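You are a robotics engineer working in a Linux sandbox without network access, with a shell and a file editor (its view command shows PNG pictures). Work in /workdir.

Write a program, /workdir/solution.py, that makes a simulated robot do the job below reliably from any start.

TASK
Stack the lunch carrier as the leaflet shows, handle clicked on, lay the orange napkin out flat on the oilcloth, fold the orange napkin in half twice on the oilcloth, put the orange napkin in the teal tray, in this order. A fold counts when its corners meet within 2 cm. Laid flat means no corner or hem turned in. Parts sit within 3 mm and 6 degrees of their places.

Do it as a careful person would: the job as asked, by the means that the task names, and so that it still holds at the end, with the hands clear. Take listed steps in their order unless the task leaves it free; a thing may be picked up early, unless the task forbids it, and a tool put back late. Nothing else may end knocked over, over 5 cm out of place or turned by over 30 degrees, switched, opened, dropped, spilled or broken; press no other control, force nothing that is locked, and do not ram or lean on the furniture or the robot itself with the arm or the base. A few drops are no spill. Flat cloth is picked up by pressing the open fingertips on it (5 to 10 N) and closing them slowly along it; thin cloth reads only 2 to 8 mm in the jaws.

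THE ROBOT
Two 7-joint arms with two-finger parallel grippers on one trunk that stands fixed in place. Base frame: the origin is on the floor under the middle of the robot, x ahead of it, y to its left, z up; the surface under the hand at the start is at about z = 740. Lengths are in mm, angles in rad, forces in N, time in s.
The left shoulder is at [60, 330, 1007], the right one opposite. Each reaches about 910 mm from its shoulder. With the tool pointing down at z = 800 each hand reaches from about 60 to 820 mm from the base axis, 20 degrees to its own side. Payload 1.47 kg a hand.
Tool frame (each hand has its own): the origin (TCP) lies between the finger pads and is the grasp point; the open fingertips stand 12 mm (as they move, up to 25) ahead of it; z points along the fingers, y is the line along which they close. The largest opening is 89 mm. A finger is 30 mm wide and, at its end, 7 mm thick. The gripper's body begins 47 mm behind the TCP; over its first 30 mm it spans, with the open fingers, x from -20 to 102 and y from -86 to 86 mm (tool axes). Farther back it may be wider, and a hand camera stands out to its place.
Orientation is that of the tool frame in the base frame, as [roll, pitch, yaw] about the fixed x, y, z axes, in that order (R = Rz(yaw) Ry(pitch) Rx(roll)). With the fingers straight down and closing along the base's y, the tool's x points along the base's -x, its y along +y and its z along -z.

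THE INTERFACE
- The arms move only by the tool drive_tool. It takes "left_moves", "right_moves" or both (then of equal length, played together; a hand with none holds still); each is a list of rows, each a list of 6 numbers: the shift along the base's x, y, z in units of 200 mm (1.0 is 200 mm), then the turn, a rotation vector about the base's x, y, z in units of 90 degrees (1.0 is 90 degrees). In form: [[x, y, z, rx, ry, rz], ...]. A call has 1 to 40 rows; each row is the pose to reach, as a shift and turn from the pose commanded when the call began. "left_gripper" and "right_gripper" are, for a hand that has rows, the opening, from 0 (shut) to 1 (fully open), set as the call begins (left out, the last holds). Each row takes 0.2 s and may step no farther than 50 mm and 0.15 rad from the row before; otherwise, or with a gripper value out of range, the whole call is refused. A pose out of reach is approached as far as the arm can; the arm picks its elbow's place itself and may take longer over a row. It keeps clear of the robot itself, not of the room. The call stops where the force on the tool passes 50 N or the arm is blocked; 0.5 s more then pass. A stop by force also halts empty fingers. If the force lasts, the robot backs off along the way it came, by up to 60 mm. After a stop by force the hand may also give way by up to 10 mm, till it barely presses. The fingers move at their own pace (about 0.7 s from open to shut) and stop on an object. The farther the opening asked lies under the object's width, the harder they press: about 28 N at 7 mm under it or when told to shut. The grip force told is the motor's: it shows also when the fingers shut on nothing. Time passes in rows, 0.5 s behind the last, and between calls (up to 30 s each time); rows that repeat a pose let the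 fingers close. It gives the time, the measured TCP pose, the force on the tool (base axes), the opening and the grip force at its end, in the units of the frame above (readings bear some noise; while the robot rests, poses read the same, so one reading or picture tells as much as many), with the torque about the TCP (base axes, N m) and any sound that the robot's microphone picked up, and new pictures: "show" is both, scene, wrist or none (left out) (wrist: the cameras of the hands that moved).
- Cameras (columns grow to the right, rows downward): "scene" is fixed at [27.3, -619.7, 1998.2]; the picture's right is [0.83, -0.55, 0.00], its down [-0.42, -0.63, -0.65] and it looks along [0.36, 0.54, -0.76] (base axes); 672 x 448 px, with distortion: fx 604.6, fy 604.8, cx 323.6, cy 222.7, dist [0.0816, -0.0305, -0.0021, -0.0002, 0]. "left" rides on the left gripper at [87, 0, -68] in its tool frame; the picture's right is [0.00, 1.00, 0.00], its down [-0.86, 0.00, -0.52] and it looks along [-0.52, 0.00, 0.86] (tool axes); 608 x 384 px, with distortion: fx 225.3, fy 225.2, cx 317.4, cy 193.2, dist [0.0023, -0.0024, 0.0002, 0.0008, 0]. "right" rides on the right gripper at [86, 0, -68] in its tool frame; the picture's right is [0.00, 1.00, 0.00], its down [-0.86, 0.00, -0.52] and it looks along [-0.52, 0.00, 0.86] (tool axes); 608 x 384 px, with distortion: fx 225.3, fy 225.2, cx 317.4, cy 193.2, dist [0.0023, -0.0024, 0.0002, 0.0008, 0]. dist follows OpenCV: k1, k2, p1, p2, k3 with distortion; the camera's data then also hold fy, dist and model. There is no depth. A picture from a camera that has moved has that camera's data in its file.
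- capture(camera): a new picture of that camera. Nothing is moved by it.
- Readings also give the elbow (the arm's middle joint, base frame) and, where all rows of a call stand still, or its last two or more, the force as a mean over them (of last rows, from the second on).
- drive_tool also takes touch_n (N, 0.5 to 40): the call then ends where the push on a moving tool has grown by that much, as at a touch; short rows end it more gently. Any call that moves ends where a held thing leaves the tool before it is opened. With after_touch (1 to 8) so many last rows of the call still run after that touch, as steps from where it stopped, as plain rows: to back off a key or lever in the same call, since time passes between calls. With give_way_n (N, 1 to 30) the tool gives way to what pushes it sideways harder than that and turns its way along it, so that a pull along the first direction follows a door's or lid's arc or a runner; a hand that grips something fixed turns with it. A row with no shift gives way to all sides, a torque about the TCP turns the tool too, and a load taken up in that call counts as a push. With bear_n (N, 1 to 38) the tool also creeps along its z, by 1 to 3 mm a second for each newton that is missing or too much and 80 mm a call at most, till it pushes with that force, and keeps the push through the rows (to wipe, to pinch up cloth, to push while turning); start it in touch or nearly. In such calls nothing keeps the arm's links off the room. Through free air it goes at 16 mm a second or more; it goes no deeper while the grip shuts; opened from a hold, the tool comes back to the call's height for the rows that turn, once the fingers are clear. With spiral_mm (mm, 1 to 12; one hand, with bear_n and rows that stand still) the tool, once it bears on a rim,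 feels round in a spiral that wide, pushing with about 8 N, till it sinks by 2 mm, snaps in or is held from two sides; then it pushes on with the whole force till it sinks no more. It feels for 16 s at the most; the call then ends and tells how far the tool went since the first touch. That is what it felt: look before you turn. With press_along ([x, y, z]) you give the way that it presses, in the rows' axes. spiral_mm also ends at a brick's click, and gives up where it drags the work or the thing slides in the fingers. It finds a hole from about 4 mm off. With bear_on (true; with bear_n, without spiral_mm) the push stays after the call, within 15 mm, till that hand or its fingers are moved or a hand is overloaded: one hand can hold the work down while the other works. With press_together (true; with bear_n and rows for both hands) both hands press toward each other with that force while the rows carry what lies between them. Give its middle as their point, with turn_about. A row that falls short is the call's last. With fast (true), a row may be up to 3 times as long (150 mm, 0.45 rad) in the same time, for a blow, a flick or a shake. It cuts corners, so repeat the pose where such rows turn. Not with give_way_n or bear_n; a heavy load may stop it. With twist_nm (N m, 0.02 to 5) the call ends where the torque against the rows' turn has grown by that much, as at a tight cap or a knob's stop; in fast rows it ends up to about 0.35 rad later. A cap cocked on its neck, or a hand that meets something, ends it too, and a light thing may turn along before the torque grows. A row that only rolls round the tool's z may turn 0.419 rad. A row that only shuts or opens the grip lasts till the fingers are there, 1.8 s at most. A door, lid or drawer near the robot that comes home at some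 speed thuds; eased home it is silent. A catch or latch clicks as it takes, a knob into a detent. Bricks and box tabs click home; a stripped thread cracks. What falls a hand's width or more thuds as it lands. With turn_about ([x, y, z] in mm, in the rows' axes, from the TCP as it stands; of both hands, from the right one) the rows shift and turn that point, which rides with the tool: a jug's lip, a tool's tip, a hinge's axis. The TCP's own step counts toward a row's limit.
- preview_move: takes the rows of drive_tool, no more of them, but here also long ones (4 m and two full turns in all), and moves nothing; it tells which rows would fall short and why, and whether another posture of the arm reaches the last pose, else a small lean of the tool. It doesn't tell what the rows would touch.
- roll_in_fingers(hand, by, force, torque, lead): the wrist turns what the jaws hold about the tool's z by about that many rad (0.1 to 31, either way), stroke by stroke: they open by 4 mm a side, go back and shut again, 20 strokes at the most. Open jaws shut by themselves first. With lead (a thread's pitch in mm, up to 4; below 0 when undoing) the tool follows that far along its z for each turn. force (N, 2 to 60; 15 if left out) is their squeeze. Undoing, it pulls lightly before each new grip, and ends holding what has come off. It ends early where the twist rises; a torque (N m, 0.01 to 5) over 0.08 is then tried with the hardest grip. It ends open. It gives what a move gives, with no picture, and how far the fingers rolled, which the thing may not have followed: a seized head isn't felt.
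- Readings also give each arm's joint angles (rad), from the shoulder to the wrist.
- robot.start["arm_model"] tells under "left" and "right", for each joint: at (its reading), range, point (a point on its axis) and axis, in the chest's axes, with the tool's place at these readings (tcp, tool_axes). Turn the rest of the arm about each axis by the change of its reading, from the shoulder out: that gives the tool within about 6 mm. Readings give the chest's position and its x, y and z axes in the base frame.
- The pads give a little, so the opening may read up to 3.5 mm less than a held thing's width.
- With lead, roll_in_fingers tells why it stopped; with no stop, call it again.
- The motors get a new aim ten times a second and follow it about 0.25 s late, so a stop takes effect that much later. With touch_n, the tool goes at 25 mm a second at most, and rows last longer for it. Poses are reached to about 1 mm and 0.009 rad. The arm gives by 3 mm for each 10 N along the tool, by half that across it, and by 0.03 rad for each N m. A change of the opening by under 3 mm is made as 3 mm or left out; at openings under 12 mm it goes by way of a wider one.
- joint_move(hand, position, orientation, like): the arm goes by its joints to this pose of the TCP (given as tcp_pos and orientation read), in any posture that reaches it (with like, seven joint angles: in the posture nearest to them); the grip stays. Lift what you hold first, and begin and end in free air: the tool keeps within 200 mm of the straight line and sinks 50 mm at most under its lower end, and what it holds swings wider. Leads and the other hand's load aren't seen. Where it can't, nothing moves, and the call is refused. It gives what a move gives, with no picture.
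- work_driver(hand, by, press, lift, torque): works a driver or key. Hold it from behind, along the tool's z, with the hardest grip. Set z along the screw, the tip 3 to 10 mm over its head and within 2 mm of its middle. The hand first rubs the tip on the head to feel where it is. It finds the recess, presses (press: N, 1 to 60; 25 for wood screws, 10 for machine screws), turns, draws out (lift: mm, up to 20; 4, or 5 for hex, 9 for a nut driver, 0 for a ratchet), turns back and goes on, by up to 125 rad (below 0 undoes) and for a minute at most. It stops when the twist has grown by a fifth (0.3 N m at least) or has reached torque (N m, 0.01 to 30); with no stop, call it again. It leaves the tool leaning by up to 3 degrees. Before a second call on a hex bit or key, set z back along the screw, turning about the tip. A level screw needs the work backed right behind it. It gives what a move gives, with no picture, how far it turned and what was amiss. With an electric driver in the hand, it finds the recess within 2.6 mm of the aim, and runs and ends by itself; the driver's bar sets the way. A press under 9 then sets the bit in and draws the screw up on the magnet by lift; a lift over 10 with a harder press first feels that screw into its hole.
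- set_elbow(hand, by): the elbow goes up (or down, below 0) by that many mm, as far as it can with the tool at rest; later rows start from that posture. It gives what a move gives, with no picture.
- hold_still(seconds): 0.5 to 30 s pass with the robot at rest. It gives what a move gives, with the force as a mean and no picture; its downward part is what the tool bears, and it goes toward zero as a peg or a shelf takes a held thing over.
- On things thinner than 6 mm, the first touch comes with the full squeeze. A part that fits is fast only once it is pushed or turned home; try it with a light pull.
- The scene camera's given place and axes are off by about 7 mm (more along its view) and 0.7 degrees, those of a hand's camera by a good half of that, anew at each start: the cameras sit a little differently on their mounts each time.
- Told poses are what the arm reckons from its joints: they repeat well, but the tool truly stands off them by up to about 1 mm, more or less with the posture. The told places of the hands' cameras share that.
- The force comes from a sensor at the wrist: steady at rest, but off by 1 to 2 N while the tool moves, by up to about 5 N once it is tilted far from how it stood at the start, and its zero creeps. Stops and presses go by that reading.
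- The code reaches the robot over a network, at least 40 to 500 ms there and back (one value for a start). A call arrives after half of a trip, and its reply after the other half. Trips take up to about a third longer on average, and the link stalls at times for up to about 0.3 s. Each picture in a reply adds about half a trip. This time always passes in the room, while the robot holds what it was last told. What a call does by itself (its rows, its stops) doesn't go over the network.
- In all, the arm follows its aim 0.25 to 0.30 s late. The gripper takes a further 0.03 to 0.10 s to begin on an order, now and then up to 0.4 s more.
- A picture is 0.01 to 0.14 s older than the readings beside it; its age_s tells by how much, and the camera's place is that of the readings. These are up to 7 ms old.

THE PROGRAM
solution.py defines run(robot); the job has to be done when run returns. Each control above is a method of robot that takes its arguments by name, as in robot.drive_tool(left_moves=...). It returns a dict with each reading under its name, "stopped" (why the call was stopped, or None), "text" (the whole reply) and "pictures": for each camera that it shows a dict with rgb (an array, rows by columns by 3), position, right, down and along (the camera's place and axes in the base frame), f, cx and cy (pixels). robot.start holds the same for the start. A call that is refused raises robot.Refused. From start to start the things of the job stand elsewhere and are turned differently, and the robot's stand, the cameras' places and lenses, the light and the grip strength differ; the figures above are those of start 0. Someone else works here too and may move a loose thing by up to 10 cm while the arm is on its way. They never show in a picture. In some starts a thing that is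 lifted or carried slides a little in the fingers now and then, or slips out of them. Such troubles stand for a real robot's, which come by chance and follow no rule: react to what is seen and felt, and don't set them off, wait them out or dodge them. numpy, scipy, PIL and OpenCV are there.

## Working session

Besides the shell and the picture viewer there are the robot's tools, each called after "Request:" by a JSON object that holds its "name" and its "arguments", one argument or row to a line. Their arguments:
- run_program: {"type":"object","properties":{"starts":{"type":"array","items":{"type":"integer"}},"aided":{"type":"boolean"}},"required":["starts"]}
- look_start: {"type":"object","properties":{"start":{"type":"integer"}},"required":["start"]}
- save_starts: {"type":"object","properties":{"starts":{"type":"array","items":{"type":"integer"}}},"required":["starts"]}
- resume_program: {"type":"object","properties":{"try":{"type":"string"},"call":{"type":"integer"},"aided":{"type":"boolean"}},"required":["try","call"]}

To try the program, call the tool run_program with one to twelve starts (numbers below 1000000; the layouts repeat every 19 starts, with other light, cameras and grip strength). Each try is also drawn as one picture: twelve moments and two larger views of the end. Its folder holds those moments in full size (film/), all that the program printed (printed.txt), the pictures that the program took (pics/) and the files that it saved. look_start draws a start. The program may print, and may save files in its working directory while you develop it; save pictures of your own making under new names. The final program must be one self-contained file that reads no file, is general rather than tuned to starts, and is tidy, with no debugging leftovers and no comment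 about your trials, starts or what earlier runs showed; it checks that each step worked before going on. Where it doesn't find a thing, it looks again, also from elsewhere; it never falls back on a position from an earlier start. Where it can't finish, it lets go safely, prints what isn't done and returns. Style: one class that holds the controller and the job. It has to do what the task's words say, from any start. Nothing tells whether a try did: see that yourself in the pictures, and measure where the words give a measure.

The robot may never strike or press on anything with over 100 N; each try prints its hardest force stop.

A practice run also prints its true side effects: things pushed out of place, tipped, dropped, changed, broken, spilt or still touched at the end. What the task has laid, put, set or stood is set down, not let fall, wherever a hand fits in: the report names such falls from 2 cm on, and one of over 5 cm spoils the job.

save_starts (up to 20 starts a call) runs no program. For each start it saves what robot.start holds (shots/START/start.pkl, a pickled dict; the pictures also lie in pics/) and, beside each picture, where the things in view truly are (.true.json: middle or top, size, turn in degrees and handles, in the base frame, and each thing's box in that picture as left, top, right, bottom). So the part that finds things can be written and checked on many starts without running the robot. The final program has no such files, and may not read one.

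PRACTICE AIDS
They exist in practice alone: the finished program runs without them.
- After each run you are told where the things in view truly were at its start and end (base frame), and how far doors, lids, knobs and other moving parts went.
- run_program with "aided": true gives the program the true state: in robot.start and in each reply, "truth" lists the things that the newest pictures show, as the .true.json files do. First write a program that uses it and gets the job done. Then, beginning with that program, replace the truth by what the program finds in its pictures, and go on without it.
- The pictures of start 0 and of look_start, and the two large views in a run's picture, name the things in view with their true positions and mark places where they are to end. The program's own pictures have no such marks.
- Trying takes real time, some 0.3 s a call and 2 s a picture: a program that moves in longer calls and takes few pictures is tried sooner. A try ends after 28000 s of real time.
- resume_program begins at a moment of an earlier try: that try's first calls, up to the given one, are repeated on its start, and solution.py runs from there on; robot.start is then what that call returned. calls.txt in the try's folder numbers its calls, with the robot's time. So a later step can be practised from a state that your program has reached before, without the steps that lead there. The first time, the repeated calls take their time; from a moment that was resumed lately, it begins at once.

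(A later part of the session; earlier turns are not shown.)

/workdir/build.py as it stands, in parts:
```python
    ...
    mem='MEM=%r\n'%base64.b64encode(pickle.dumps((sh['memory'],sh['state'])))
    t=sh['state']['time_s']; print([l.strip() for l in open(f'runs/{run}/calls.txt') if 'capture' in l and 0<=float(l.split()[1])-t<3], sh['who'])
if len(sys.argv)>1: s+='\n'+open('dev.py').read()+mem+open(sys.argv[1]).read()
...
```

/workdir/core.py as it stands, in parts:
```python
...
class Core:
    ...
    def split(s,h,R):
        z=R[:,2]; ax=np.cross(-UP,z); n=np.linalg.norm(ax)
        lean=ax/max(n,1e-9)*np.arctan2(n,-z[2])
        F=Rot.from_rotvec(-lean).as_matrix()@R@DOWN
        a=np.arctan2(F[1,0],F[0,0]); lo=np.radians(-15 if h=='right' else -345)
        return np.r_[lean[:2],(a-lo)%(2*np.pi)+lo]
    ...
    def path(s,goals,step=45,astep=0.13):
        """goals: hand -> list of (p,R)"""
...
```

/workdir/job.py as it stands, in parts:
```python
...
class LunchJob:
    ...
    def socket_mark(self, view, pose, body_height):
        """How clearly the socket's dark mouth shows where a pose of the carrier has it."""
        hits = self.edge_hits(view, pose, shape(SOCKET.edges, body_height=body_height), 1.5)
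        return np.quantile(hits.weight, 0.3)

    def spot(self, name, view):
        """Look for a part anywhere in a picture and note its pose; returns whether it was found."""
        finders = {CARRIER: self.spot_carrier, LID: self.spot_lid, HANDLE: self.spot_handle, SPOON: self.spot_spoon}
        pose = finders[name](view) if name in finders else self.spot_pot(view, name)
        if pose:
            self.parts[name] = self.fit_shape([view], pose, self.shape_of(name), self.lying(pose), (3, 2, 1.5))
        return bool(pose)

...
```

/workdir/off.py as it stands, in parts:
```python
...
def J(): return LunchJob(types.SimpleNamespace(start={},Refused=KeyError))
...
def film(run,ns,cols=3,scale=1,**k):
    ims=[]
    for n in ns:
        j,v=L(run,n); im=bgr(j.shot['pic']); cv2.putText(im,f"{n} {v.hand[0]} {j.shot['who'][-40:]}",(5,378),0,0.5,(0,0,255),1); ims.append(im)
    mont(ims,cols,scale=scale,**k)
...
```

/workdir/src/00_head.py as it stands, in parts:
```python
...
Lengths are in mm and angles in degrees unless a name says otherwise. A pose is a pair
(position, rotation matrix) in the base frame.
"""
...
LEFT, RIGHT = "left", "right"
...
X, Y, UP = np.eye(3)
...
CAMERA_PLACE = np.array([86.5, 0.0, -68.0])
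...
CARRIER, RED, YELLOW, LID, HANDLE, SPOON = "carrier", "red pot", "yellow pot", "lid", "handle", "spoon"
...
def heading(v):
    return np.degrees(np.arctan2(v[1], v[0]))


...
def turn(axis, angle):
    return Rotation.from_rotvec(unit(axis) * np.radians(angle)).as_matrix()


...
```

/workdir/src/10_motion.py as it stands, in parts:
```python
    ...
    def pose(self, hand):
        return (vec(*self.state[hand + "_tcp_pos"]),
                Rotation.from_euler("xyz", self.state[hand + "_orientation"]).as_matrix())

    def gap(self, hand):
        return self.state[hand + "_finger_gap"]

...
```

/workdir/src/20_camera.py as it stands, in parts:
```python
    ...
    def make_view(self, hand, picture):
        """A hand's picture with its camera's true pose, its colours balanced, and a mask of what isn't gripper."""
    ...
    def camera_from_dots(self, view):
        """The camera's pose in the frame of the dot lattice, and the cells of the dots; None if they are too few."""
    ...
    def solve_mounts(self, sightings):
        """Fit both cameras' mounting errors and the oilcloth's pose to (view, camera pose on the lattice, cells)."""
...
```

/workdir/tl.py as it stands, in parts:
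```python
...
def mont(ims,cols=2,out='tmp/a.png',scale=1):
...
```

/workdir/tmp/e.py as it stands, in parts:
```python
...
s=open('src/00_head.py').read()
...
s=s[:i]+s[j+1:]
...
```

Request:
{"name": "run_program", "arguments": {
  "starts": [102,103,104,105,106,107,108,109,110,111,112,113]
}}

```text
start 102: the program ran to its end; ended at 1416 s after 773 calls; force stops 0; side effects: none; picture: runs/087_start102/film.png
truly, at the start (base frame, mm): lunch carrier middle [548.0, -80.0, 835.0], turned -90.0 degrees; red lunch pot middle [391.0, -10.0, 767.0], turned 99.0 degrees; yellow lunch pot middle [702.0, -80.0, 767.0], turned -90.0 degrees; carrier lid middle [469.0, -231.0, 754.0], turned -90.0 degrees; lunch spoon middle [637.0, -263.0, 746.0], turned 90.0 degrees; carrier handle middle [668.0, -197.0, 755.0], turned -8.0 degrees; orange napkin middle [466.0, 505.0, 767.0], its own corners [[504.0, 518.0, 740.0], [508.0, 401.0, 741.0], [527.0, 498.0, 767.0], [362.0, 567.0, 742.0]], 19% lying open; oilcloth top [540.0, 220.0, 740.0], turned -90.0 degrees; lunch tray top [690.0, 540.0, 744.0], turned -90.0 degrees; red stave middle [568.0, -367.0, 814.0], turned -90.0 degrees; blue stave middle [614.0, -367.0, 814.0], turned -90.0 degrees
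truly, at the end (base frame, mm): lunch carrier middle [548.0, -80.0, 835.0], turned -90.0 degrees; red lunch pot middle [565.0, -79.0, 815.0], turned 90.0 degrees; lunch spoon middle [486.0, -80.0, 819.0], turned -90.0 degrees; carrier handle middle [565.0, -80.0, 932.0], turned -90.0 degrees; orange napkin middle [684.0, 534.0, 747.0], its own corners [[604.0, 464.0, 745.0], [609.0, 462.0, 745.0], [604.0, 464.0, 750.0], [616.0, 461.0, 754.0]], 27% lying open; oilcloth top [540.0, 220.0, 740.0], turned -90.0 degrees; lunch tray top [690.0, 540.0, 744.0], turned -90.0 degrees; blue stave middle [568.0, -445.0, 814.0], turned -90.0 degrees; white stave middle [568.0, -523.0, 814.0], turned -90.0 degrees; tension hoop middle [444.0, -434.0, 748.0], turned -60.0 degrees; red stave middle [568.0, -367.0, 814.0], turned -90.0 degrees; white stave middle [614.0, -445.0, 814.0], turned -90.0 degrees; red stave middle [614.0, -523.0, 814.0], turned -90.0 degrees; blue stave middle [614.0, -367.0, 814.0], turned -90.0 degrees; red stave middle [660.0, -445.0, 814.0], turned -90.0 degrees; blue stave middle [660.0, -523.0, 814.0], turned -90.0 degrees
Trouble: the fingers didn't get hold of all the napkin's layers
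Done: the carrier is stacked, and the napkin lies folded in the tray.

start 103: the program ran to its end; ended at 1023 s after 610 calls; force stops 0; side effects: none; picture: runs/087_start103/film.png
truly, at the start (base frame, mm): lunch carrier middle [598.0, -80.0, 835.0], turned -90.0 degrees; red lunch pot middle [438.0, -41.0, 767.0], turned -100.0 degrees; yellow lunch pot middle [746.0, -83.0, 767.0], turned -87.0 degrees; carrier lid middle [520.0, -232.0, 754.0], turned -90.0 degrees; lunch spoon middle [756.0, -267.0, 746.0], turned 91.0 degrees; carrier handle middle [741.0, -201.0, 755.0], turned 4.0 degrees; orange napkin middle [520.0, 524.0, 762.0], its own corners [[570.0, 533.0, 740.0], [561.0, 433.0, 741.0], [575.0, 520.0, 788.0], [449.0, 609.0, 754.0]], 18% lying open; oilcloth top [590.0, 220.0, 740.0], turned -90.0 degrees; lunch tray top [740.0, 540.0, 744.0], turned -90.0 degrees; white stave middle [618.0, -523.0, 814.0], turned -90.0 degrees; blue stave middle [618.0, -445.0, 814.0], turned -90.0 degrees; tension hoop middle [494.0, -434.0, 748.0], turned -60.0 degrees; red stave middle [618.0, -367.0, 814.0], turned -90.0 degrees; red stave middle [664.0, -523.0, 814.0], turned -90.0 degrees; white stave middle [664.0, -445.0, 814.0], turned -90.0 degrees; blue stave middle [664.0, -367.0, 814.0], turned -90.0 degrees
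truly, at the end (base frame, mm): lunch carrier middle [598.0, -80.0, 835.0], turned -91.0 degrees; red lunch pot middle [614.0, -79.0, 815.0], turned -91.0 degrees; yellow lunch pot middle [614.0, -79.0, 863.0], turned -91.0 degrees; carrier lid middle [615.0, -79.0, 898.0], turned -161.0 degrees; lunch spoon middle [534.0, -80.0, 819.0], turned -90.0 degrees; carrier handle middle [615.0, -80.0, 932.0], turned 89.0 degrees; orange napkin middle [734.0, 533.0, 748.0], its own corners [[661.0, 460.0, 746.0], [661.0, 455.0, 746.0], [655.0, 464.0, 747.0], [667.0, 459.0, 745.0]], 26% lying open; oilcloth top [590.0, 220.0, 740.0], turned -90.0 degrees; lunch tray top [740.0, 540.0, 744.0], turned -90.0 degrees; tension hoop middle [494.0, -434.0, 748.0], turned -60.0 degrees; blue stave middle [618.0, -445.0, 814.0], turned -90.0 degrees; red stave middle [618.0, -367.0, 814.0], turned -90.0 degrees; white stave middle [664.0, -445.0, 814.0], turned -90.0 degrees; blue stave middle [664.0, -367.0, 814.0], turned -90.0 degrees; red stave middle [710.0, -445.0, 814.0], turned -90.0 degrees; stave board middle [665.0, -445.0, 750.0], turned -90.0 degrees
Done: the carrier is stacked, and the napkin lies folded in the tray.

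start 104: the program ran to its end; ended at 1027 s after 592 calls; force stops 0; side effects: none; picture: runs/087_start104/film.png
truly, at the start (base frame, mm): lunch carrier middle [548.0, 49.0, 835.0], turned -85.0 degrees; red lunch pot middle [372.0, 70.0, 767.0], turned -89.0 degrees; yellow lunch pot middle [702.0, 20.0, 767.0], turned -90.0 degrees; carrier lid middle [461.0, -113.0, 754.0], turned -85.0 degrees; lunch spoon middle [637.0, -163.0, 746.0], turned 90.0 degrees; carrier handle middle [638.0, -110.0, 749.0], turned 2.0 degrees; orange napkin middle [473.0, 607.0, 763.0], its own corners [[509.0, 612.0, 741.0], [501.0, 501.0, 741.0], [527.0, 526.0, 750.0], [441.0, 727.0, 741.0]], 20% lying open; oilcloth top [540.0, 320.0, 740.0], turned -90.0 degrees; lunch tray top [690.0, 640.0, 744.0], turned -90.0 degrees; red stave middle [568.0, -267.0, 814.0], turned -90.0 degrees; blue stave middle [614.0, -267.0, 814.0], turned -90.0 degrees; white stave middle [660.0, -267.0, 814.0], turned -90.0 degrees
truly, at the end (base frame, mm): lunch carrier middle [547.0, 49.0, 835.0], turned -86.0 degrees; red lunch pot middle [563.0, 51.0, 815.0], turned -86.0 degrees; yellow lunch pot middle [564.0, 52.0, 863.0], turned -85.0 degrees; carrier lid middle [564.0, 52.0, 898.0], turned 30.0 degrees; lunch spoon middle [484.0, 44.0, 819.0], turned -85.0 degrees; carrier handle middle [564.0, 50.0, 932.0], turned 94.0 degrees; orange napkin middle [683.0, 634.0, 747.0], its own corners [[603.0, 564.0, 745.0], [602.0, 574.0, 745.0], [610.0, 562.0, 751.0], [605.0, 562.0, 747.0]], 26% lying open; oilcloth top [540.0, 320.0, 740.0], turned -90.0 degrees; lunch tray top [690.0, 640.0, 744.0], turned -90.0 degrees; white stave middle [568.0, -423.0, 814.0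], turned -90.0 degrees; blue stave middle [568.0, -345.0, 814.0], turned -90.0 degrees; red stave middle [614.0, -423.0, 814.0], turned -90.0 degrees; tension hoop middle [444.0, -334.0, 748.0], turned -60.0 degrees; drum base middle [544.0, -595.0, 840.0], turned -90.0 degrees; white stave middle [614.0, -345.0, 814.0], turned -90.0 degrees; blue stave middle [660.0, -423.0, 814.0], turned -90.0 degrees
Done: the carrier is stacked, and the napkin lies folded in the tray.

start 105: the program ran to its end; ended at 1016 s after 572 calls; force stops 0; side effects: none; picture: runs/087_start105/film.png
truly, at the start (base frame, mm): lunch carrier middle [556.0, 26.0, 835.0], turned -88.0 degrees; red lunch pot middle [402.0, 68.0, 767.0], turned -87.0 degrees; yellow lunch pot middle [702.0, 20.0, 767.0], turned -90.0 degrees; carrier lid middle [396.0, -104.0, 754.0], turned -73.0 degrees; lunch spoon middle [614.0, -163.0, 746.0], turned 90.0 degrees; carrier handle middle [680.0, -115.0, 755.0], turned -2.0 degrees; orange napkin middle [492.0, 638.0, 766.0], its own corners [[521.0, 633.0, 741.0], [471.0, 529.0, 741.0], [523.0, 592.0, 764.0], [469.0, 768.0, 777.0]], 18% lying open; oilcloth top [540.0, 320.0, 740.0], turned -90.0 degrees; lunch tray top [690.0, 640.0, 744.0], turned -90.0 degrees; white stave middle [568.0, -423.0, 814.0], turned -90.0 degrees; blue stave middle [568.0, -345.0, 814.0], turned -90.0 degrees; red stave middle [614.0, -423.0, 814.0], turned -90.0 degrees; white stave middle [614.0, -345.0, 814.0], turned -90.0 degrees; red stave middle [568.0, -267.0, 814.0], turned -90.0 degrees; tension hoop middle [444.0, -334.0, 748.0], turned -60.0 degrees; blue stave middle [660.0, -423.0, 814.0], turned -90.0 degrees
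truly, at the end (base frame, mm): lunch carrier middle [557.0, 27.0, 835.0], turned -89.0 degrees; red lunch pot middle [573.0, 28.0, 815.0], turned -89.0 degrees; yellow lunch pot middle [573.0, 29.0, 863.0], turned -89.0 degrees; carrier lid middle [573.0, 29.0, 898.0], turned 37.0 degrees; lunch spoon middle [649.0, 32.0, 815.0], turned 91.0 degrees; carrier handle middle [574.0, 27.0, 932.0], turned 91.0 degrees; orange napkin middle [683.0, 634.0, 747.0], its own corners [[606.0, 559.0, 748.0], [612.0, 561.0, 754.0], [606.0, 562.0, 745.0], [606.0, 561.0, 745.0]], 27% lying open; oilcloth top [540.0, 320.0, 740.0], turned -90.0 degrees; lunch tray top [690.0, 640.0, 744.0], turned -90.0 degrees; white stave middle [568.0, -423.0, 814.0], turned -90.0 degrees; blue stave middle [568.0, -345.0, 814.0], turned -90.0 degrees; red stave middle [614.0, -423.0, 814.0], turned -90.0 degrees; tension hoop middle [444.0, -334.0, 748.0], turned -60.0 degrees; drum base middle [544.0, -595.0, 840.0], turned -90.0 degrees; white stave middle [614.0, -345.0, 814.0], turned -90.0 degrees; blue stave middle [660.0, -423.0, 814.0], turned -90.0 degrees
Trouble: the napkin doesn't lie as it seemed to
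Trouble: the napkin doesn't lie as it seemed to
Trouble: the napkin doesn't lie as it seemed to
Done: the carrier is stacked, and the napkin lies folded in the tray.

start 106: the program ran to its end; ended at 873 s after 505 calls; force stops 0; side effects: none; picture: runs/087_start106/film.png
truly, at the start (base frame, mm): lunch carrier middle [548.0, -38.0, 835.0], turned -93.0 degrees; red lunch pot middle [373.0, -11.0, 767.0], turned 96.0 degrees; yellow lunch pot middle [702.0, -75.0, 767.0], turned -89.0 degrees; carrier lid middle [393.0, -210.0, 754.0], turned -178.0 degrees; lunch spoon middle [638.0, -263.0, 746.0], turned 90.0 degrees; carrier handle middle [645.0, -206.0, 755.0], turned -12.0 degrees; orange napkin middle [438.0, 539.0, 763.0], its own corners [[470.0, 517.0, 740.0], [378.0, 435.0, 741.0], [486.0, 529.0, 761.0], [407.0, 618.0, 741.0]], 19% lying open; oilcloth top [540.0, 220.0, 740.0], turned -90.0 degrees; lunch tray top [690.0, 540.0, 744.0], turned -90.0 degrees; blue stave middle [568.0, -445.0, 814.0], turned -90.0 degrees; white stave middle [568.0, -523.0, 814.0], turned -90.0 degrees; red stave middle [568.0, -367.0, 814.0], turned -90.0 degrees; white stave middle [614.0, -445.0, 814.0], turned -90.0 degrees; red stave middle [614.0, -523.0, 814.0], turned -90.0 degrees; tension hoop middle [444.0, -433.0, 748.0], turned -60.0 degrees; blue stave middle [614.0, -367.0, 814.0], turned -90.0 degrees
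truly, at the end (base frame, mm): lunch carrier middle [548.0, -35.0, 835.0], turned -94.0 degrees; red lunch pot middle [564.0, -35.0, 815.0], turned 86.0 degrees; yellow lunch pot middle [564.0, -37.0, 863.0], turned -94.0 degrees; carrier lid middle [564.0, -36.0, 898.0], turned -61.0 degrees; lunch spoon middle [486.0, -30.0, 819.0], turned -94.0 degrees; carrier handle middle [565.0, -36.0, 932.0], turned 86.0 degrees; orange napkin middle [688.0, 535.0, 747.0], its own corners [[616.0, 463.0, 755.0], [611.0, 465.0, 747.0], [612.0, 464.0, 746.0], [613.0, 462.0, 745.0]], 26% lying open; oilcloth top [540.0, 220.0, 740.0], turned -90.0 degrees; lunch tray top [690.0, 540.0, 744.0], turned -90.0 degrees; blue stave middle [568.0, -445.0, 814.0], turned -90.0 degrees; white stave middle [568.0, -523.0, 814.0], turned -90.0 degrees; red stave middle [568.0, -367.0, 814.0], turned -90.0 degrees; tension hoop middle [444.0, -433.0, 748.0], turned -60.0 degrees; white stave middle [614.0, -445.0, 814.0], turned -90.0 degrees; red stave middle [614.0, -523.0, 814.0], turned -90.0 degrees; blue stave middle [614.0, -367.0, 814.0], turned -90.0 degrees
Trouble: the right arm was stopped: stopped in row 4 (right hand): the held thing left the tool; the commanded pose is now the measured one
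Trouble: the handle doesn't go down onto the carrier
Done: the carrier is stacked, and the napkin lies folded in the tray.

start 107: the program ran to its end; ended at 898 s after 538 calls; force stops 0; side effects: none; picture: runs/087_start107/film.png
truly, at the start (base frame, mm): lunch carrier middle [551.0, 23.0, 835.0], turned 91.0 degrees; red lunch pot middle [391.0, 30.0, 767.0], turned -99.0 degrees; yellow lunch pot middle [702.0, 20.0, 767.0], turned -90.0 degrees; carrier lid middle [470.0, -132.0, 754.0], turned -90.0 degrees; lunch spoon middle [699.0, -185.0, 746.0], turned 99.0 degrees; carrier handle middle [621.0, -107.0, 749.0], turned -9.0 degrees; orange napkin middle [457.0, 603.0, 759.0], its own corners [[503.0, 614.0, 741.0], [500.0, 485.0, 741.0], [505.0, 627.0, 769.0], [373.0, 722.0, 754.0]], 21% lying open; oilcloth top [540.0, 320.0, 740.0], turned -90.0 degrees; lunch tray top [690.0, 640.0, 744.0], turned -90.0 degrees; red stave middle [568.0, -267.0, 814.0], turned -90.0 degrees; blue stave middle [614.0, -267.0, 814.0], turned -90.0 degrees; white stave middle [660.0, -267.0, 814.0], turned -90.0 degrees; teal tray middle [690.0, 640.0, 755.0], turned -90.0 degrees
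truly, at the end (base frame, mm): lunch carrier middle [546.0, 29.0, 835.0], turned 68.0 degrees; red lunch pot middle [530.0, 36.0, 815.0], turned -112.0 degrees; orange napkin middle [685.0, 634.0, 747.0], its own corners [[606.0, 564.0, 745.0], [607.0, 562.0, 747.0], [606.0, 561.0, 748.0], [615.0, 563.0, 750.0]], 27% lying open; oilcloth top [540.0, 320.0, 740.0], turned -90.0 degrees; lunch tray top [690.0, 640.0, 744.0], turned -90.0 degrees; white stave middle [568.0, -423.0, 814.0], turned -90.0 degrees; blue stave middle [568.0, -345.0, 814.0], turned -90.0 degrees; tension hoop middle [444.0, -334.0, 748.0], turned -60.0 degrees; drum base middle [544.0, -595.0, 840.0], turned -90.0 degrees; white stave middle [614.0, -345.0, 814.0], turned -90.0 degrees; red stave middle [568.0, -267.0, 814.0], turned -90.0 degrees; red stave middle [660.0, -345.0, 814.0], turned -90.0 degrees; stave board middle [615.0, -345.0, 750.0], turned -90.0 degrees; white stave middle [660.0, -267.0, 814.0], turned -90.0 degrees; teal tray middle [690.0, 640.0, 755.0], turned -90.0 degrees
Trouble: the right arm was stopped: stopped in row 1 (right hand): the held thing left the tool; the commanded pose is now the measured one
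Trouble: the fingers met something over the handle
Done: the carrier is stacked, and the napkin lies folded in the tray.

start 108: the program ran to its end; ended at 800 s after 462 calls; force stops 0; side effects: none; picture: runs/087_start108/film.png
truly, at the start (base frame, mm): lunch carrier middle [549.0, 4.0, 835.0], turned -94.0 degrees; red lunch pot middle [385.0, -23.0, 767.0], turned -93.0 degrees; yellow lunch pot middle [701.0, -44.0, 767.0], turned -90.0 degrees; carrier lid middle [470.0, -182.0, 754.0], turned -90.0 degrees; lunch spoon middle [637.0, -213.0, 746.0], turned 90.0 degrees; carrier handle middle [658.0, -164.0, 749.0], turned -175.0 degrees; orange napkin middle [442.0, 609.0, 764.0], its own corners [[485.0, 614.0, 740.0], [445.0, 507.0, 741.0], [464.0, 603.0, 799.0], [395.0, 708.0, 743.0]], 19% lying open; oilcloth top [540.0, 270.0, 740.0], turned -90.0 degrees; lunch tray top [690.0, 590.0, 744.0], turned -90.0 degrees; white stave middle [568.0, -473.0, 814.0], turned -90.0 degrees; blue stave middle [568.0, -395.0, 814.0], turned -90.0 degrees; red stave middle [614.0, -473.0, 814.0], turned -90.0 degrees; white stave middle [614.0, -395.0, 814.0], turned -90.0 degrees; red stave middle [568.0, -317.0, 814.0], turned -90.0 degrees; tension hoop middle [444.0, -383.0, 748.0], turned -60.0 degrees; blue stave middle [614.0, -317.0, 814.0], turned -90.0 degrees
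truly, at the end (base frame, mm): lunch carrier middle [549.0, 5.0, 835.0], turned -95.0 degrees; red lunch pot middle [565.0, 3.0, 815.0], turned -95.0 degrees; yellow lunch pot middle [566.0, 3.0, 863.0], turned -95.0 degrees; carrier lid middle [566.0, 4.0, 898.0], turned 15.0 degrees; lunch spoon middle [485.0, 9.0, 819.0], turned -95.0 degrees; carrier handle middle [566.0, 3.0, 932.0], turned 85.0 degrees; orange napkin middle [688.0, 583.0, 747.0], its own corners [[617.0, 507.0, 746.0], [619.0, 508.0, 745.0], [614.0, 508.0, 753.0], [613.0, 510.0, 752.0]], 25% lying open; oilcloth top [540.0, 270.0, 740.0], turned -90.0 degrees; lunch tray top [690.0, 590.0, 744.0], turned -90.0 degrees; white stave middle [568.0, -473.0, 814.0], turned -90.0 degrees; blue stave middle [568.0, -395.0, 814.0], turned -90.0 degrees; red stave middle [614.0, -473.0, 814.0], turned -90.0 degrees; tension hoop middle [444.0, -383.0, 748.0], turned -60.0 degrees; white stave middle [614.0, -395.0, 814.0], turned -90.0 degrees; red stave middle [568.0, -317.0, 814.0], turned -90.0 degrees; blue stave middle [660.0, -473.0, 814.0], turned -90.0 degrees
Done: the carrier is stacked, and the napkin lies folded in the tray.

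start 109: the program ran to its end; ended at 712 s after 433 calls; force stops 0; side effects: none; picture: runs/087_start109/film.png
truly, at the start (base frame, mm): lunch carrier middle [544.0, 36.0, 835.0], turned -88.0 degrees; red lunch pot middle [371.0, 106.0, 767.0], turned 73.0 degrees; yellow lunch pot middle [700.0, 39.0, 767.0], turned -86.0 degrees; carrier lid middle [470.0, -132.0, 754.0], turned -90.0 degrees; lunch spoon middle [683.0, -166.0, 746.0], turned 89.0 degrees; carrier handle middle [619.0, -108.0, 749.0], turned -4.0 degrees; orange napkin middle [479.0, 633.0, 758.0], its own corners [[507.0, 616.0, 741.0], [455.0, 499.0, 741.0], [506.0, 566.0, 757.0], [466.0, 786.0, 742.0]], 24% lying open; oilcloth top [540.0, 320.0, 740.0], turned -90.0 degrees; lunch tray top [690.0, 640.0, 744.0], turned -90.0 degrees; white stave middle [568.0, -423.0, 814.0], turned -90.0 degrees; blue stave middle [568.0, -345.0, 814.0], turned -90.0 degrees; red stave middle [614.0, -423.0, 814.0], turned -90.0 degrees; white stave middle [614.0, -345.0, 814.0], turned -90.0 degrees; red stave middle [568.0, -267.0, 814.0], turned -90.0 degrees; blue stave middle [660.0, -423.0, 814.0], turned -90.0 degrees; tension hoop middle [444.0, -333.0, 748.0], turned -60.0 degrees
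truly, at the end (base frame, mm): lunch carrier middle [543.0, 37.0, 835.0], turned -88.0 degrees; red lunch pot middle [559.0, 39.0, 815.0], turned 92.0 degrees; yellow lunch pot middle [560.0, 39.0, 863.0], turned -88.0 degrees; carrier lid middle [559.0, 40.0, 898.0], turned 21.0 degrees; lunch spoon middle [480.0, 34.0, 819.0], turned -88.0 degrees; carrier handle middle [560.0, 38.0, 932.0], turned 92.0 degrees; orange napkin middle [686.0, 634.0, 747.0], its own corners [[609.0, 564.0, 750.0], [610.0, 561.0, 748.0], [612.0, 559.0, 746.0], [615.0, 560.0, 745.0]], 26% lying open; oilcloth top [540.0, 320.0, 740.0], turned -90.0 degrees; lunch tray top [690.0, 640.0, 744.0], turned -90.0 degrees; white stave middle [568.0, -423.0, 814.0], turned -90.0 degrees; blue stave middle [568.0, -345.0, 814.0], turned -90.0 degrees; red stave middle [614.0, -423.0, 814.0], turned -90.0 degrees; tension hoop middle [444.0, -333.0, 748.0], turned -60.0 degrees; drum base middle [544.0, -595.0, 840.0], turned -90.0 degrees; white stave middle [614.0, -345.0, 814.0], turned -90.0 degrees; blue stave middle [660.0, -423.0, 814.0], turned -90.0 degrees
Done: the carrier is stacked, and the napkin lies folded in the tray.

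start 110: the program ran to its end; ended at 805 s after 478 calls; force stops 0; side effects: none; picture: runs/087_start110/film.png
truly, at the start (base frame, mm): lunch carrier middle [548.0, -80.0, 835.0], turned -90.0 degrees; red lunch pot middle [359.0, -23.0, 767.0], turned -129.0 degrees; yellow lunch pot middle [696.0, -57.0, 767.0], turned -90.0 degrees; carrier lid middle [470.0, -232.0, 754.0], turned -90.0 degrees; lunch spoon middle [692.0, -247.0, 746.0], turned 87.0 degrees; carrier handle middle [645.0, -197.0, 755.0], turned -3.0 degrees; orange napkin middle [481.0, 498.0, 765.0], its own corners [[514.0, 491.0, 740.0], [482.0, 388.0, 741.0], [532.0, 478.0, 745.0], [383.0, 575.0, 756.0]], 18% lying open; oilcloth top [540.0, 220.0, 740.0], turned -90.0 degrees; lunch tray top [690.0, 540.0, 744.0], turned -90.0 degrees; red stave middle [568.0, -367.0, 814.0], turned -90.0 degrees; teal tray middle [690.0, 540.0, 755.0], turned -90.0 degrees; blue stave middle [614.0, -367.0, 814.0], turned -90.0 degrees
truly, at the end (base frame, mm): lunch carrier middle [548.0, -83.0, 835.0], turned -91.0 degrees; red lunch pot middle [564.0, -84.0, 815.0], turned -91.0 degrees; yellow lunch pot middle [564.0, -82.0, 863.0], turned -91.0 degrees; carrier lid middle [565.0, -83.0, 898.0], turned -161.0 degrees; lunch spoon middle [485.0, -82.0, 819.0], turned -91.0 degrees; carrier handle middle [565.0, -83.0, 932.0], turned -91.0 degrees; orange napkin middle [691.0, 531.0, 747.0], its own corners [[606.0, 462.0, 745.0], [616.0, 460.0, 748.0], [614.0, 465.0, 745.0], [618.0, 461.0, 745.0]], 26% lying open; oilcloth top [540.0, 220.0, 740.0], turned -90.0 degrees; lunch tray top [690.0, 540.0, 744.0], turned -90.0 degrees; blue stave middle [568.0,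 -445.0, 814.0], turned -90.0 degrees; white stave middle [568.0, -523.0, 814.0], turned -90.0 degrees; red stave middle [568.0, -367.0, 814.0], turned -90.0 degrees; tension hoop middle [444.0, -434.0, 748.0], turned -60.0 degrees; white stave middle [614.0, -445.0, 814.0], turned -90.0 degrees; red stave middle [614.0, -523.0, 814.0], turned -90.0 degrees; blue stave middle [614.0, -367.0, 814.0], turned -90.0 degrees
Done: the carrier is stacked, and the napkin lies folded in the tray.

start 111: the program ran to its end; ended at 1861 s after 1115 calls; force stops 0; side effects: none; picture: runs/087_start111/film.png
truly, at the start (base frame, mm): lunch carrier middle [555.0, -4.0, 835.0], turned 92.0 degrees; red lunch pot middle [381.0, -71.0, 767.0], turned -93.0 degrees; yellow lunch pot middle [702.0, -80.0, 767.0], turned -90.0 degrees; carrier lid middle [482.0, -228.0, 754.0], turned -93.0 degrees; lunch spoon middle [655.0, -247.0, 746.0], turned 93.0 degrees; carrier handle middle [681.0, -189.0, 755.0], turned -4.0 degrees; orange napkin middle [445.0, 478.0, 768.0], its own corners [[483.0, 483.0, 740.0], [475.0, 366.0, 741.0], [501.0, 477.0, 758.0], [398.0, 584.0, 754.0]], 18% lying open; oilcloth top [540.0, 220.0, 740.0], turned -90.0 degrees; lunch tray top [690.0, 540.0, 744.0], turned -90.0 degrees
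truly, at the end (base frame, mm): lunch carrier middle [554.0, -3.0, 835.0], turned 92.0 degrees; red lunch pot middle [536.0, -3.0, 815.0], turned -88.0 degrees; yellow lunch pot middle [536.0, -3.0, 863.0], turned -88.0 degrees; carrier lid middle [536.0, -2.0, 898.0], turned 13.0 degrees; lunch spoon middle [617.0, -1.0, 819.0], turned 91.0 degrees; orange napkin middle [682.0, 534.0, 747.0], its own corners [[612.0, 464.0, 761.0], [612.0, 462.0, 748.0], [605.0, 461.0, 751.0], [611.0, 461.0, 756.0]], 27% lying open; oilcloth top [540.0, 220.0, 740.0], turned -90.0 degrees; lunch tray top [690.0, 540.0, 744.0], turned -90.0 degrees; blue stave middle [568.0, -445.0, 814.0], turned -90.0 degrees; white stave middle [568.0, -523.0, 814.0], turned -90.0 degrees; tension hoop middle [444.0, -434.0, 748.0], turned -60.0 degrees; red stave middle [568.0, -367.0, 814.0], turned -90.0 degrees; white stave middle [614.0, -445.0, 814.0], turned -90.0 degrees; red stave middle [614.0, -523.0, 814.0], turned -90.0 degrees; blue stave middle [614.0, -367.0, 814.0], turned -90.0 degrees; red stave middle [660.0, -445.0, 814.0], turned -90.0 degrees
Trouble: the napkin couldn't be laid down as planned
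Trouble: the fingers didn't get a good hold of the napkin
Trouble: the fingers didn't get a good hold of the napkin
Trouble: the fingers didn't get a good hold of the napkin
Done: the carrier is stacked, and the napkin lies folded in the tray.

start 112: the program ran to its end; ended at 3876 s after 1904 calls; force stops 0; side effects: none; picture: runs/087_start112/film.png
truly, at the start (base frame, mm): lunch carrier middle [548.0, -30.0, 835.0], turned -90.0 degrees; red lunch pot middle [389.0, -2.0, 767.0], turned -97.0 degrees; yellow lunch pot middle [697.0, -9.0, 767.0], turned -89.0 degrees; carrier lid middle [470.0, -182.0, 754.0], turned -90.0 degrees; lunch spoon middle [637.0, -213.0, 746.0], turned 90.0 degrees; carrier handle middle [630.0, -146.0, 749.0], turned 175.0 degrees; orange napkin middle [491.0, 612.0, 763.0], its own corners [[542.0, 596.0, 745.0], [505.0, 504.0, 741.0], [467.0, 588.0, 794.0], [411.0, 747.0, 754.0]], 25% lying open; oilcloth top [540.0, 270.0, 740.0], turned -90.0 degrees; lunch tray top [690.0, 590.0, 744.0], turned -90.0 degrees; red stave middle [568.0, -317.0, 814.0], turned -90.0 degrees; blue stave middle [614.0, -317.0, 814.0], turned -90.0 degrees; teal tray middle [690.0, 590.0, 755.0], turned -90.0 degrees; white stave middle [660.0, -317.0, 814.0], turned -90.0 degrees
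truly, at the end (base frame, mm): lunch carrier middle [548.0, -30.0, 835.0], turned -91.0 degrees; red lunch pot middle [564.0, -29.0, 815.0], turned -91.0 degrees; lunch spoon middle [484.0, -28.0, 819.0], turned -91.0 degrees; orange napkin middle [684.0, 584.0, 747.0], its own corners [[606.0, 518.0, 745.0], [608.0, 511.0, 746.0], [603.0, 513.0, 749.0], [616.0, 520.0, 760.0]], 27% lying open; oilcloth top [540.0, 270.0, 740.0], turned -90.0 degrees; lunch tray top [690.0, 590.0, 744.0], turned -90.0 degrees; white stave middle [568.0, -473.0, 814.0], turned -90.0 degrees; blue stave middle [568.0, -395.0, 814.0], turned -90.0 degrees; tension hoop middle [444.0, -384.0, 748.0], turned -60.0 degrees; white stave middle [614.0, -395.0, 814.0], turned -90.0 degrees; red stave middle [568.0, -317.0, 814.0], turned -90.0 degrees; blue stave middle [614.0, -317.0, 814.0], turned -90.0 degrees; red stave middle [660.0, -395.0, 814.0], turned -90.0 degrees; drum base middle [544.0, -645.0, 840.0], turned -90.0 degrees; stave board middle [615.0, -395.0, 750.0], turned -90.0 degrees; white stave middle [660.0, -317.0, 814.0], turned -90.0 degrees
Trouble: the napkin doesn't lie as it seemed to
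Trouble: the napkin doesn't lie as it seemed to
Trouble: the napkin doesn't lie as it seemed to
Trouble: the napkin couldn't be laid down as planned
Done: the carrier is stacked, and the napkin lies folded in the tray.

start 113: the program ran to its end; ended at 936 s after 561 calls; force stops 0; side effects: none; picture: runs/087_start113/film.png
truly, at the start (base frame, mm): lunch carrier middle [553.0, 35.0, 835.0], turned -86.0 degrees; red lunch pot middle [384.0, 33.0, 767.0], turned 97.0 degrees; yellow lunch pot middle [702.0, 20.0, 767.0], turned -90.0 degrees; carrier lid middle [470.0, -132.0, 754.0], turned -90.0 degrees; lunch spoon middle [687.0, -188.0, 746.0], turned 90.0 degrees; carrier handle middle [676.0, -97.0, 755.0], turned 2.0 degrees; orange napkin middle [471.0, 622.0, 762.0], its own corners [[508.0, 606.0, 740.0], [462.0, 505.0, 741.0], [526.0, 584.0, 764.0], [439.0, 769.0, 769.0]], 20% lying open; oilcloth top [540.0, 320.0, 740.0], turned -90.0 degrees; lunch tray top [690.0, 640.0, 744.0], turned -90.0 degrees; white stave middle [568.0, -423.0, 814.0], turned -90.0 degrees; red stave middle [614.0, -423.0, 814.0], turned -90.0 degrees; blue stave middle [660.0, -423.0, 814.0], turned -90.0 degrees; blue stave middle [568.0, -345.0, 814.0], turned -90.0 degrees; white stave middle [614.0, -345.0, 814.0], turned -90.0 degrees; red stave middle [660.0, -345.0, 814.0], turned -90.0 degrees; red stave middle [568.0, -267.0, 814.0], turned -90.0 degrees
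truly, at the end (base frame, mm): lunch carrier middle [553.0, 35.0, 835.0], turned -86.0 degrees; red lunch pot middle [570.0, 35.0, 815.0], turned 94.0 degrees; yellow lunch pot middle [570.0, 35.0, 863.0], turned -86.0 degrees; carrier lid middle [570.0, 36.0, 898.0], turned 24.0 degrees; lunch spoon middle [490.0, 30.0, 819.0], turned -86.0 degrees; carrier handle middle [570.0, 36.0, 932.0], turned 94.0 degrees; orange napkin middle [688.0, 635.0, 747.0], its own corners [[612.0, 562.0, 750.0], [615.0, 560.0, 745.0], [616.0, 562.0, 745.0], [617.0, 563.0, 753.0]], 26% lying open; oilcloth top [540.0, 320.0, 740.0], turned -90.0 degrees; lunch tray top [690.0, 640.0, 744.0], turned -90.0 degrees; white stave middle [568.0, -423.0, 814.0], turned -90.0 degrees; blue stave middle [568.0, -345.0, 814.0], turned -90.0 degrees; red stave middle [614.0, -423.0, 814.0], turned -90.0 degrees; tension hoop middle [444.0, -334.0, 748.0], turned -60.0 degrees; drum base middle [544.0, -595.0, 840.0], turned -90.0 degrees; white stave middle [614.0, -345.0, 814.0], turned -90.0 degrees; blue stave middle [660.0, -423.0, 814.0], turned -90.0 degrees
Trouble: the fingers didn't close on the red pot
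Trouble: the napkin doesn't lie as it seemed to
Done: the carrier is stacked, and the napkin lies folded in the tray.
```

```bash
cd /workdir; cp -r src bak/src_087; python - <<'E'
import cv2,numpy as np
a=cv2.imread('runs/087_start105/film.png')[600:,:640]; b=cv2.imread('runs/087_start107/film.png')[600:,:640]
import glob
c=[cv2.imread(sorted(glob.glob(f'runs/087_start{k}/film/*.png'))[-1]) for k in (105,107)]
print([x.shape for x in c])
cv2.imwrite('tmp/a.png',np.hstack([cv2.resize(x,None,fx=1.5,fy=1.5,interpolation=cv2.INTER_CUBIC) for x in c]))
E
ls runs/087_start105/pics | grep png | head -50 | tr '\n' ' '; ls runs/087_start105/film runs/087_start107/film; cat tl.py
```

```text
[(400, 640, 3), (400, 640, 3)]
000_left.png 000_right.png 000_scene.png 006_left.png 009_left.png 013_left.png 018_left.png 024_right.png 028_right.png 033_right.png 037_right.png 040_right.png 043_right.png 047_right.png 056_right.png 068_right.png 071_right.png 075_right.png 085_right.png 096_right.png 099_right.png 103_right.png 106_right.png 116_right.png 130_right.png 133_right.png 136_right.png 146_right.png 155_right.png 158_right.png 168_right.png 171_right.png 181_right.png 192_left.png 193_right.png 200_left.png 202_left.png 205_left.png 208_left.png 213_left.png 216_left.png 219_left.png 241_left.png 269_left.png 272_left.png 298_left.png 301_left.png 327_left.png 330_left.png 342_left.png runs/087_start105/film:
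00_0s.png
01_40s.png
02_81s.png
03_118s.png
04_167s.png
05_240s.png
06_338s.png
07_466s.png
08_653s.png
09_770s.png
10_906s.png
11_1016s.png

runs/087_start107/film:
00_0s.png
01_39s.png
02_65s.png
03_107s.png
04_156s.png
05_193s.png
06_283s.png
07_365s.png
08_511s.png
09_703s.png
10_783s.png
11_898s.png
import pickle,cv2,numpy as np,glob,json,os
def S(run,name): return pickle.load(open(glob.glob(f'runs/{run}{"" if "_" in run else "*"}/shot_{name}.pkl')[0],'rb'))
def bgr(p): return np.ascontiguousarray(p['rgb'][:,:,::-1])
def mont(ims,cols=2,out='tmp/a.png',scale=1):
    ims=list(ims)
    h=max(i.shape[0] for i in ims); w=max(i.shape[1] for i in ims)
    ims=[cv2.copyMakeBorder(i if i.ndim==3 else cv2.cvtColor(i,cv2.COLOR_GRAY2BGR),0,h-i.shape[0],0,w-i.shape[1],cv2.BORDER_CONSTANT) for i in ims]
    while len(ims)%cols: ims.append(np.zeros_like(ims[0]))
    m=np.vstack([np.hstack(ims[i:i+cols]) for i in range(0,len(ims),cols)])
    if scale!=1: m=cv2.resize(m,None,fx=scale,fy=scale,interpolation=cv2.INTER_CUBIC if scale>1 else cv2.INTER_AREA)
    cv2.imwrite(out,m)
```

View /workdir/tmp/a.png

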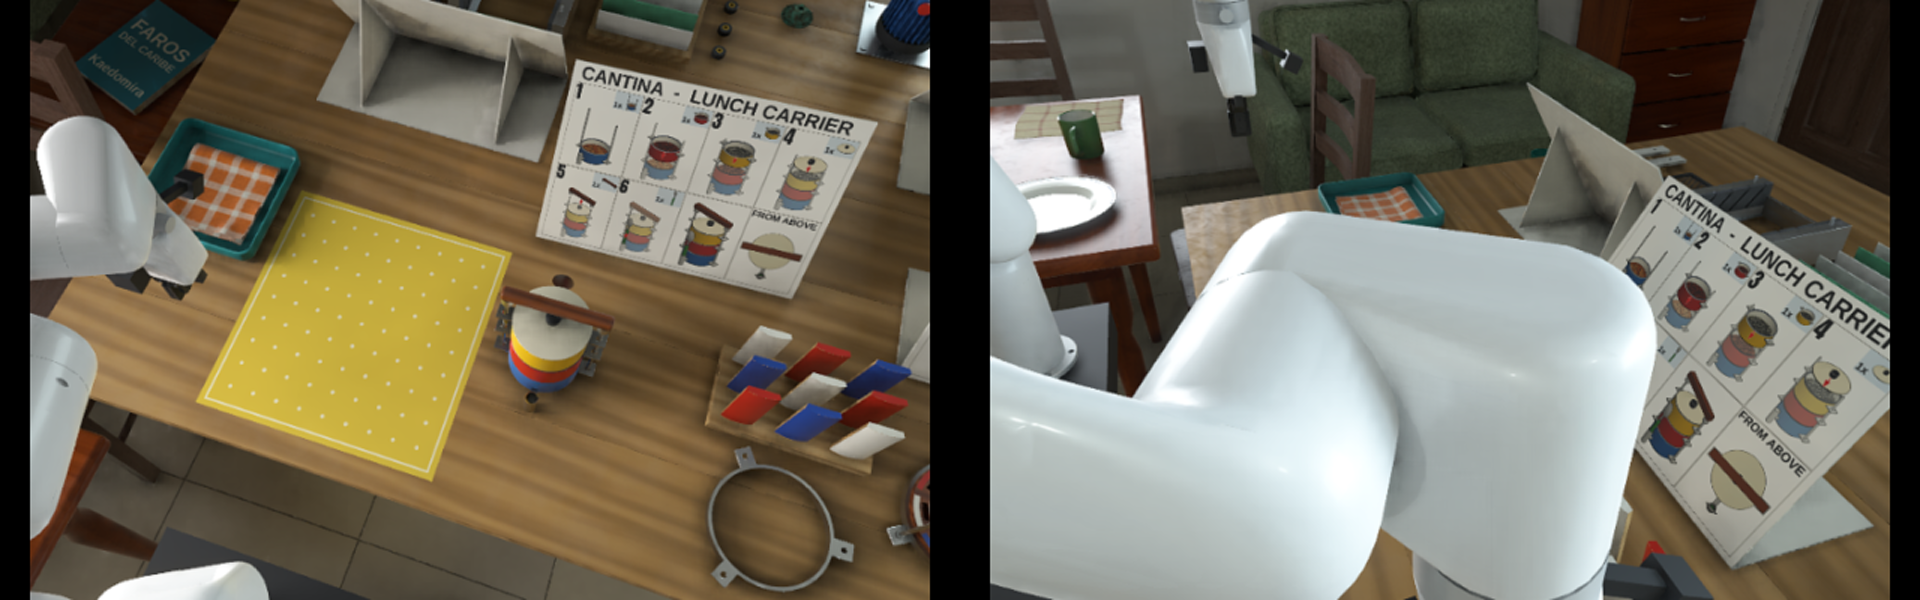

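```bash
cd /workdir; cat > un.py <<'E'
"""offline views of unaided runs"""
from off import *
CAM=np.column_stack([(0,1,0),(-0.855,0,-0.518),(-0.518,0,0.855)]).astype(float)
def pics(run,hand=''): return sorted(int(os.path.basename(f).split('_')[0]) for f in glob.glob(f'runs/{run}/pics/*{hand}.png') if not os.path.basename(f).startswith('000'))
def pic(run,n):
    f=glob.glob(f'runs/{run}/pics/{n:03d}_*.png')[0]; p=json.load(open(f[:-3]+'json')); p['rgb']=cv2.imread(f)[...,::-1]; return f[:-4].split('_')[-1],p
def view(j,run,n,gap=0):
    h,p=pic(run,n); R=np.column_stack([p['right'],p['down'],p['along']])@np.linalg.inv(CAM)
    j.state.update({h+'_tcp_pos':np.array(p['position'])-R@CAMERA_PLACE,h+'_orientation':Rotation.from_matrix(R).as_euler('xyz'),h+'_finger_gap':gap})
    return j.make_view(h,p)
def U(run):
    f=f'tmp/u_{run}.pkl'; j=J()
    if not os.path.exists(f):
        si=[]; ns=pics(run); view(j,run,ns[0])
        for n in ns[1:11]:
            if sum(s[0].hand==RIGHT for s in si)==3: break
            v=view(j,run,n); r=j.camera_from_dots(v)
            if r: si.append((v,*r))
        j.solve_mounts(si); pickle.dump((j.mount,j.oilcloth,j.gains,n),open(f,'wb'))
    j.mount,j.oilcloth,j.gains,j.first=pickle.load(open(f,'rb')); j.edge=300 if j.oilcloth[0][0]<565 else 350
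    return j
def times(run): return {int(l.split()[0]):float(l.split()[1]) for l in open(f'runs/{run}/calls.txt')}
def strip(run,ns,cols=4,scale=0.8,box=(0,0,608,384)):
    ims=[]
    for n in ns:
        h,p=pic(run,n); im=np.ascontiguousarray(p['rgb'][box[1]:box[3],box[0]:box[2],::-1]); cv2.putText(im,f'{n}{h[0]}',(4,16),0,0.55,(0,0,255),2); ims.append(im)
    mont(ims,cols,scale=scale)
E
python - <<'E'
from un import *
r='087_start105'; j=U(r); print(j.first,j.oilcloth[0])
strip(r,[37,40,43,56,68,71,155,158,200,202,205,208],cols=4,scale=0.8)
for n in (37,40):
    j.parts={}; v=view(j,r,n); ok=j.spot(CARRIER,v); print(n,ok,ok and (j.parts[CARRIER][0],heading(j.parts[CARRIER][1][:,1])))
    if ok:
        p=j.parts[CARRIER]; print([j.socket_mark(v,s,52) for s in (p,(p[0],p[1]@turn(UP,180)))])
E
```

```text
37 [539.54 319.32 740.  ]
37 True (array([572.91,  26.41, 740.  ]), np.float64(-178.26582139974624))
[np.float32(1.0), np.float32(0.083863474)]
40 True (array([573.  ,  26.42, 740.  ]), np.float64(-178.235576535012))
[np.float32(1.0), np.float32(0.09584015)]
```

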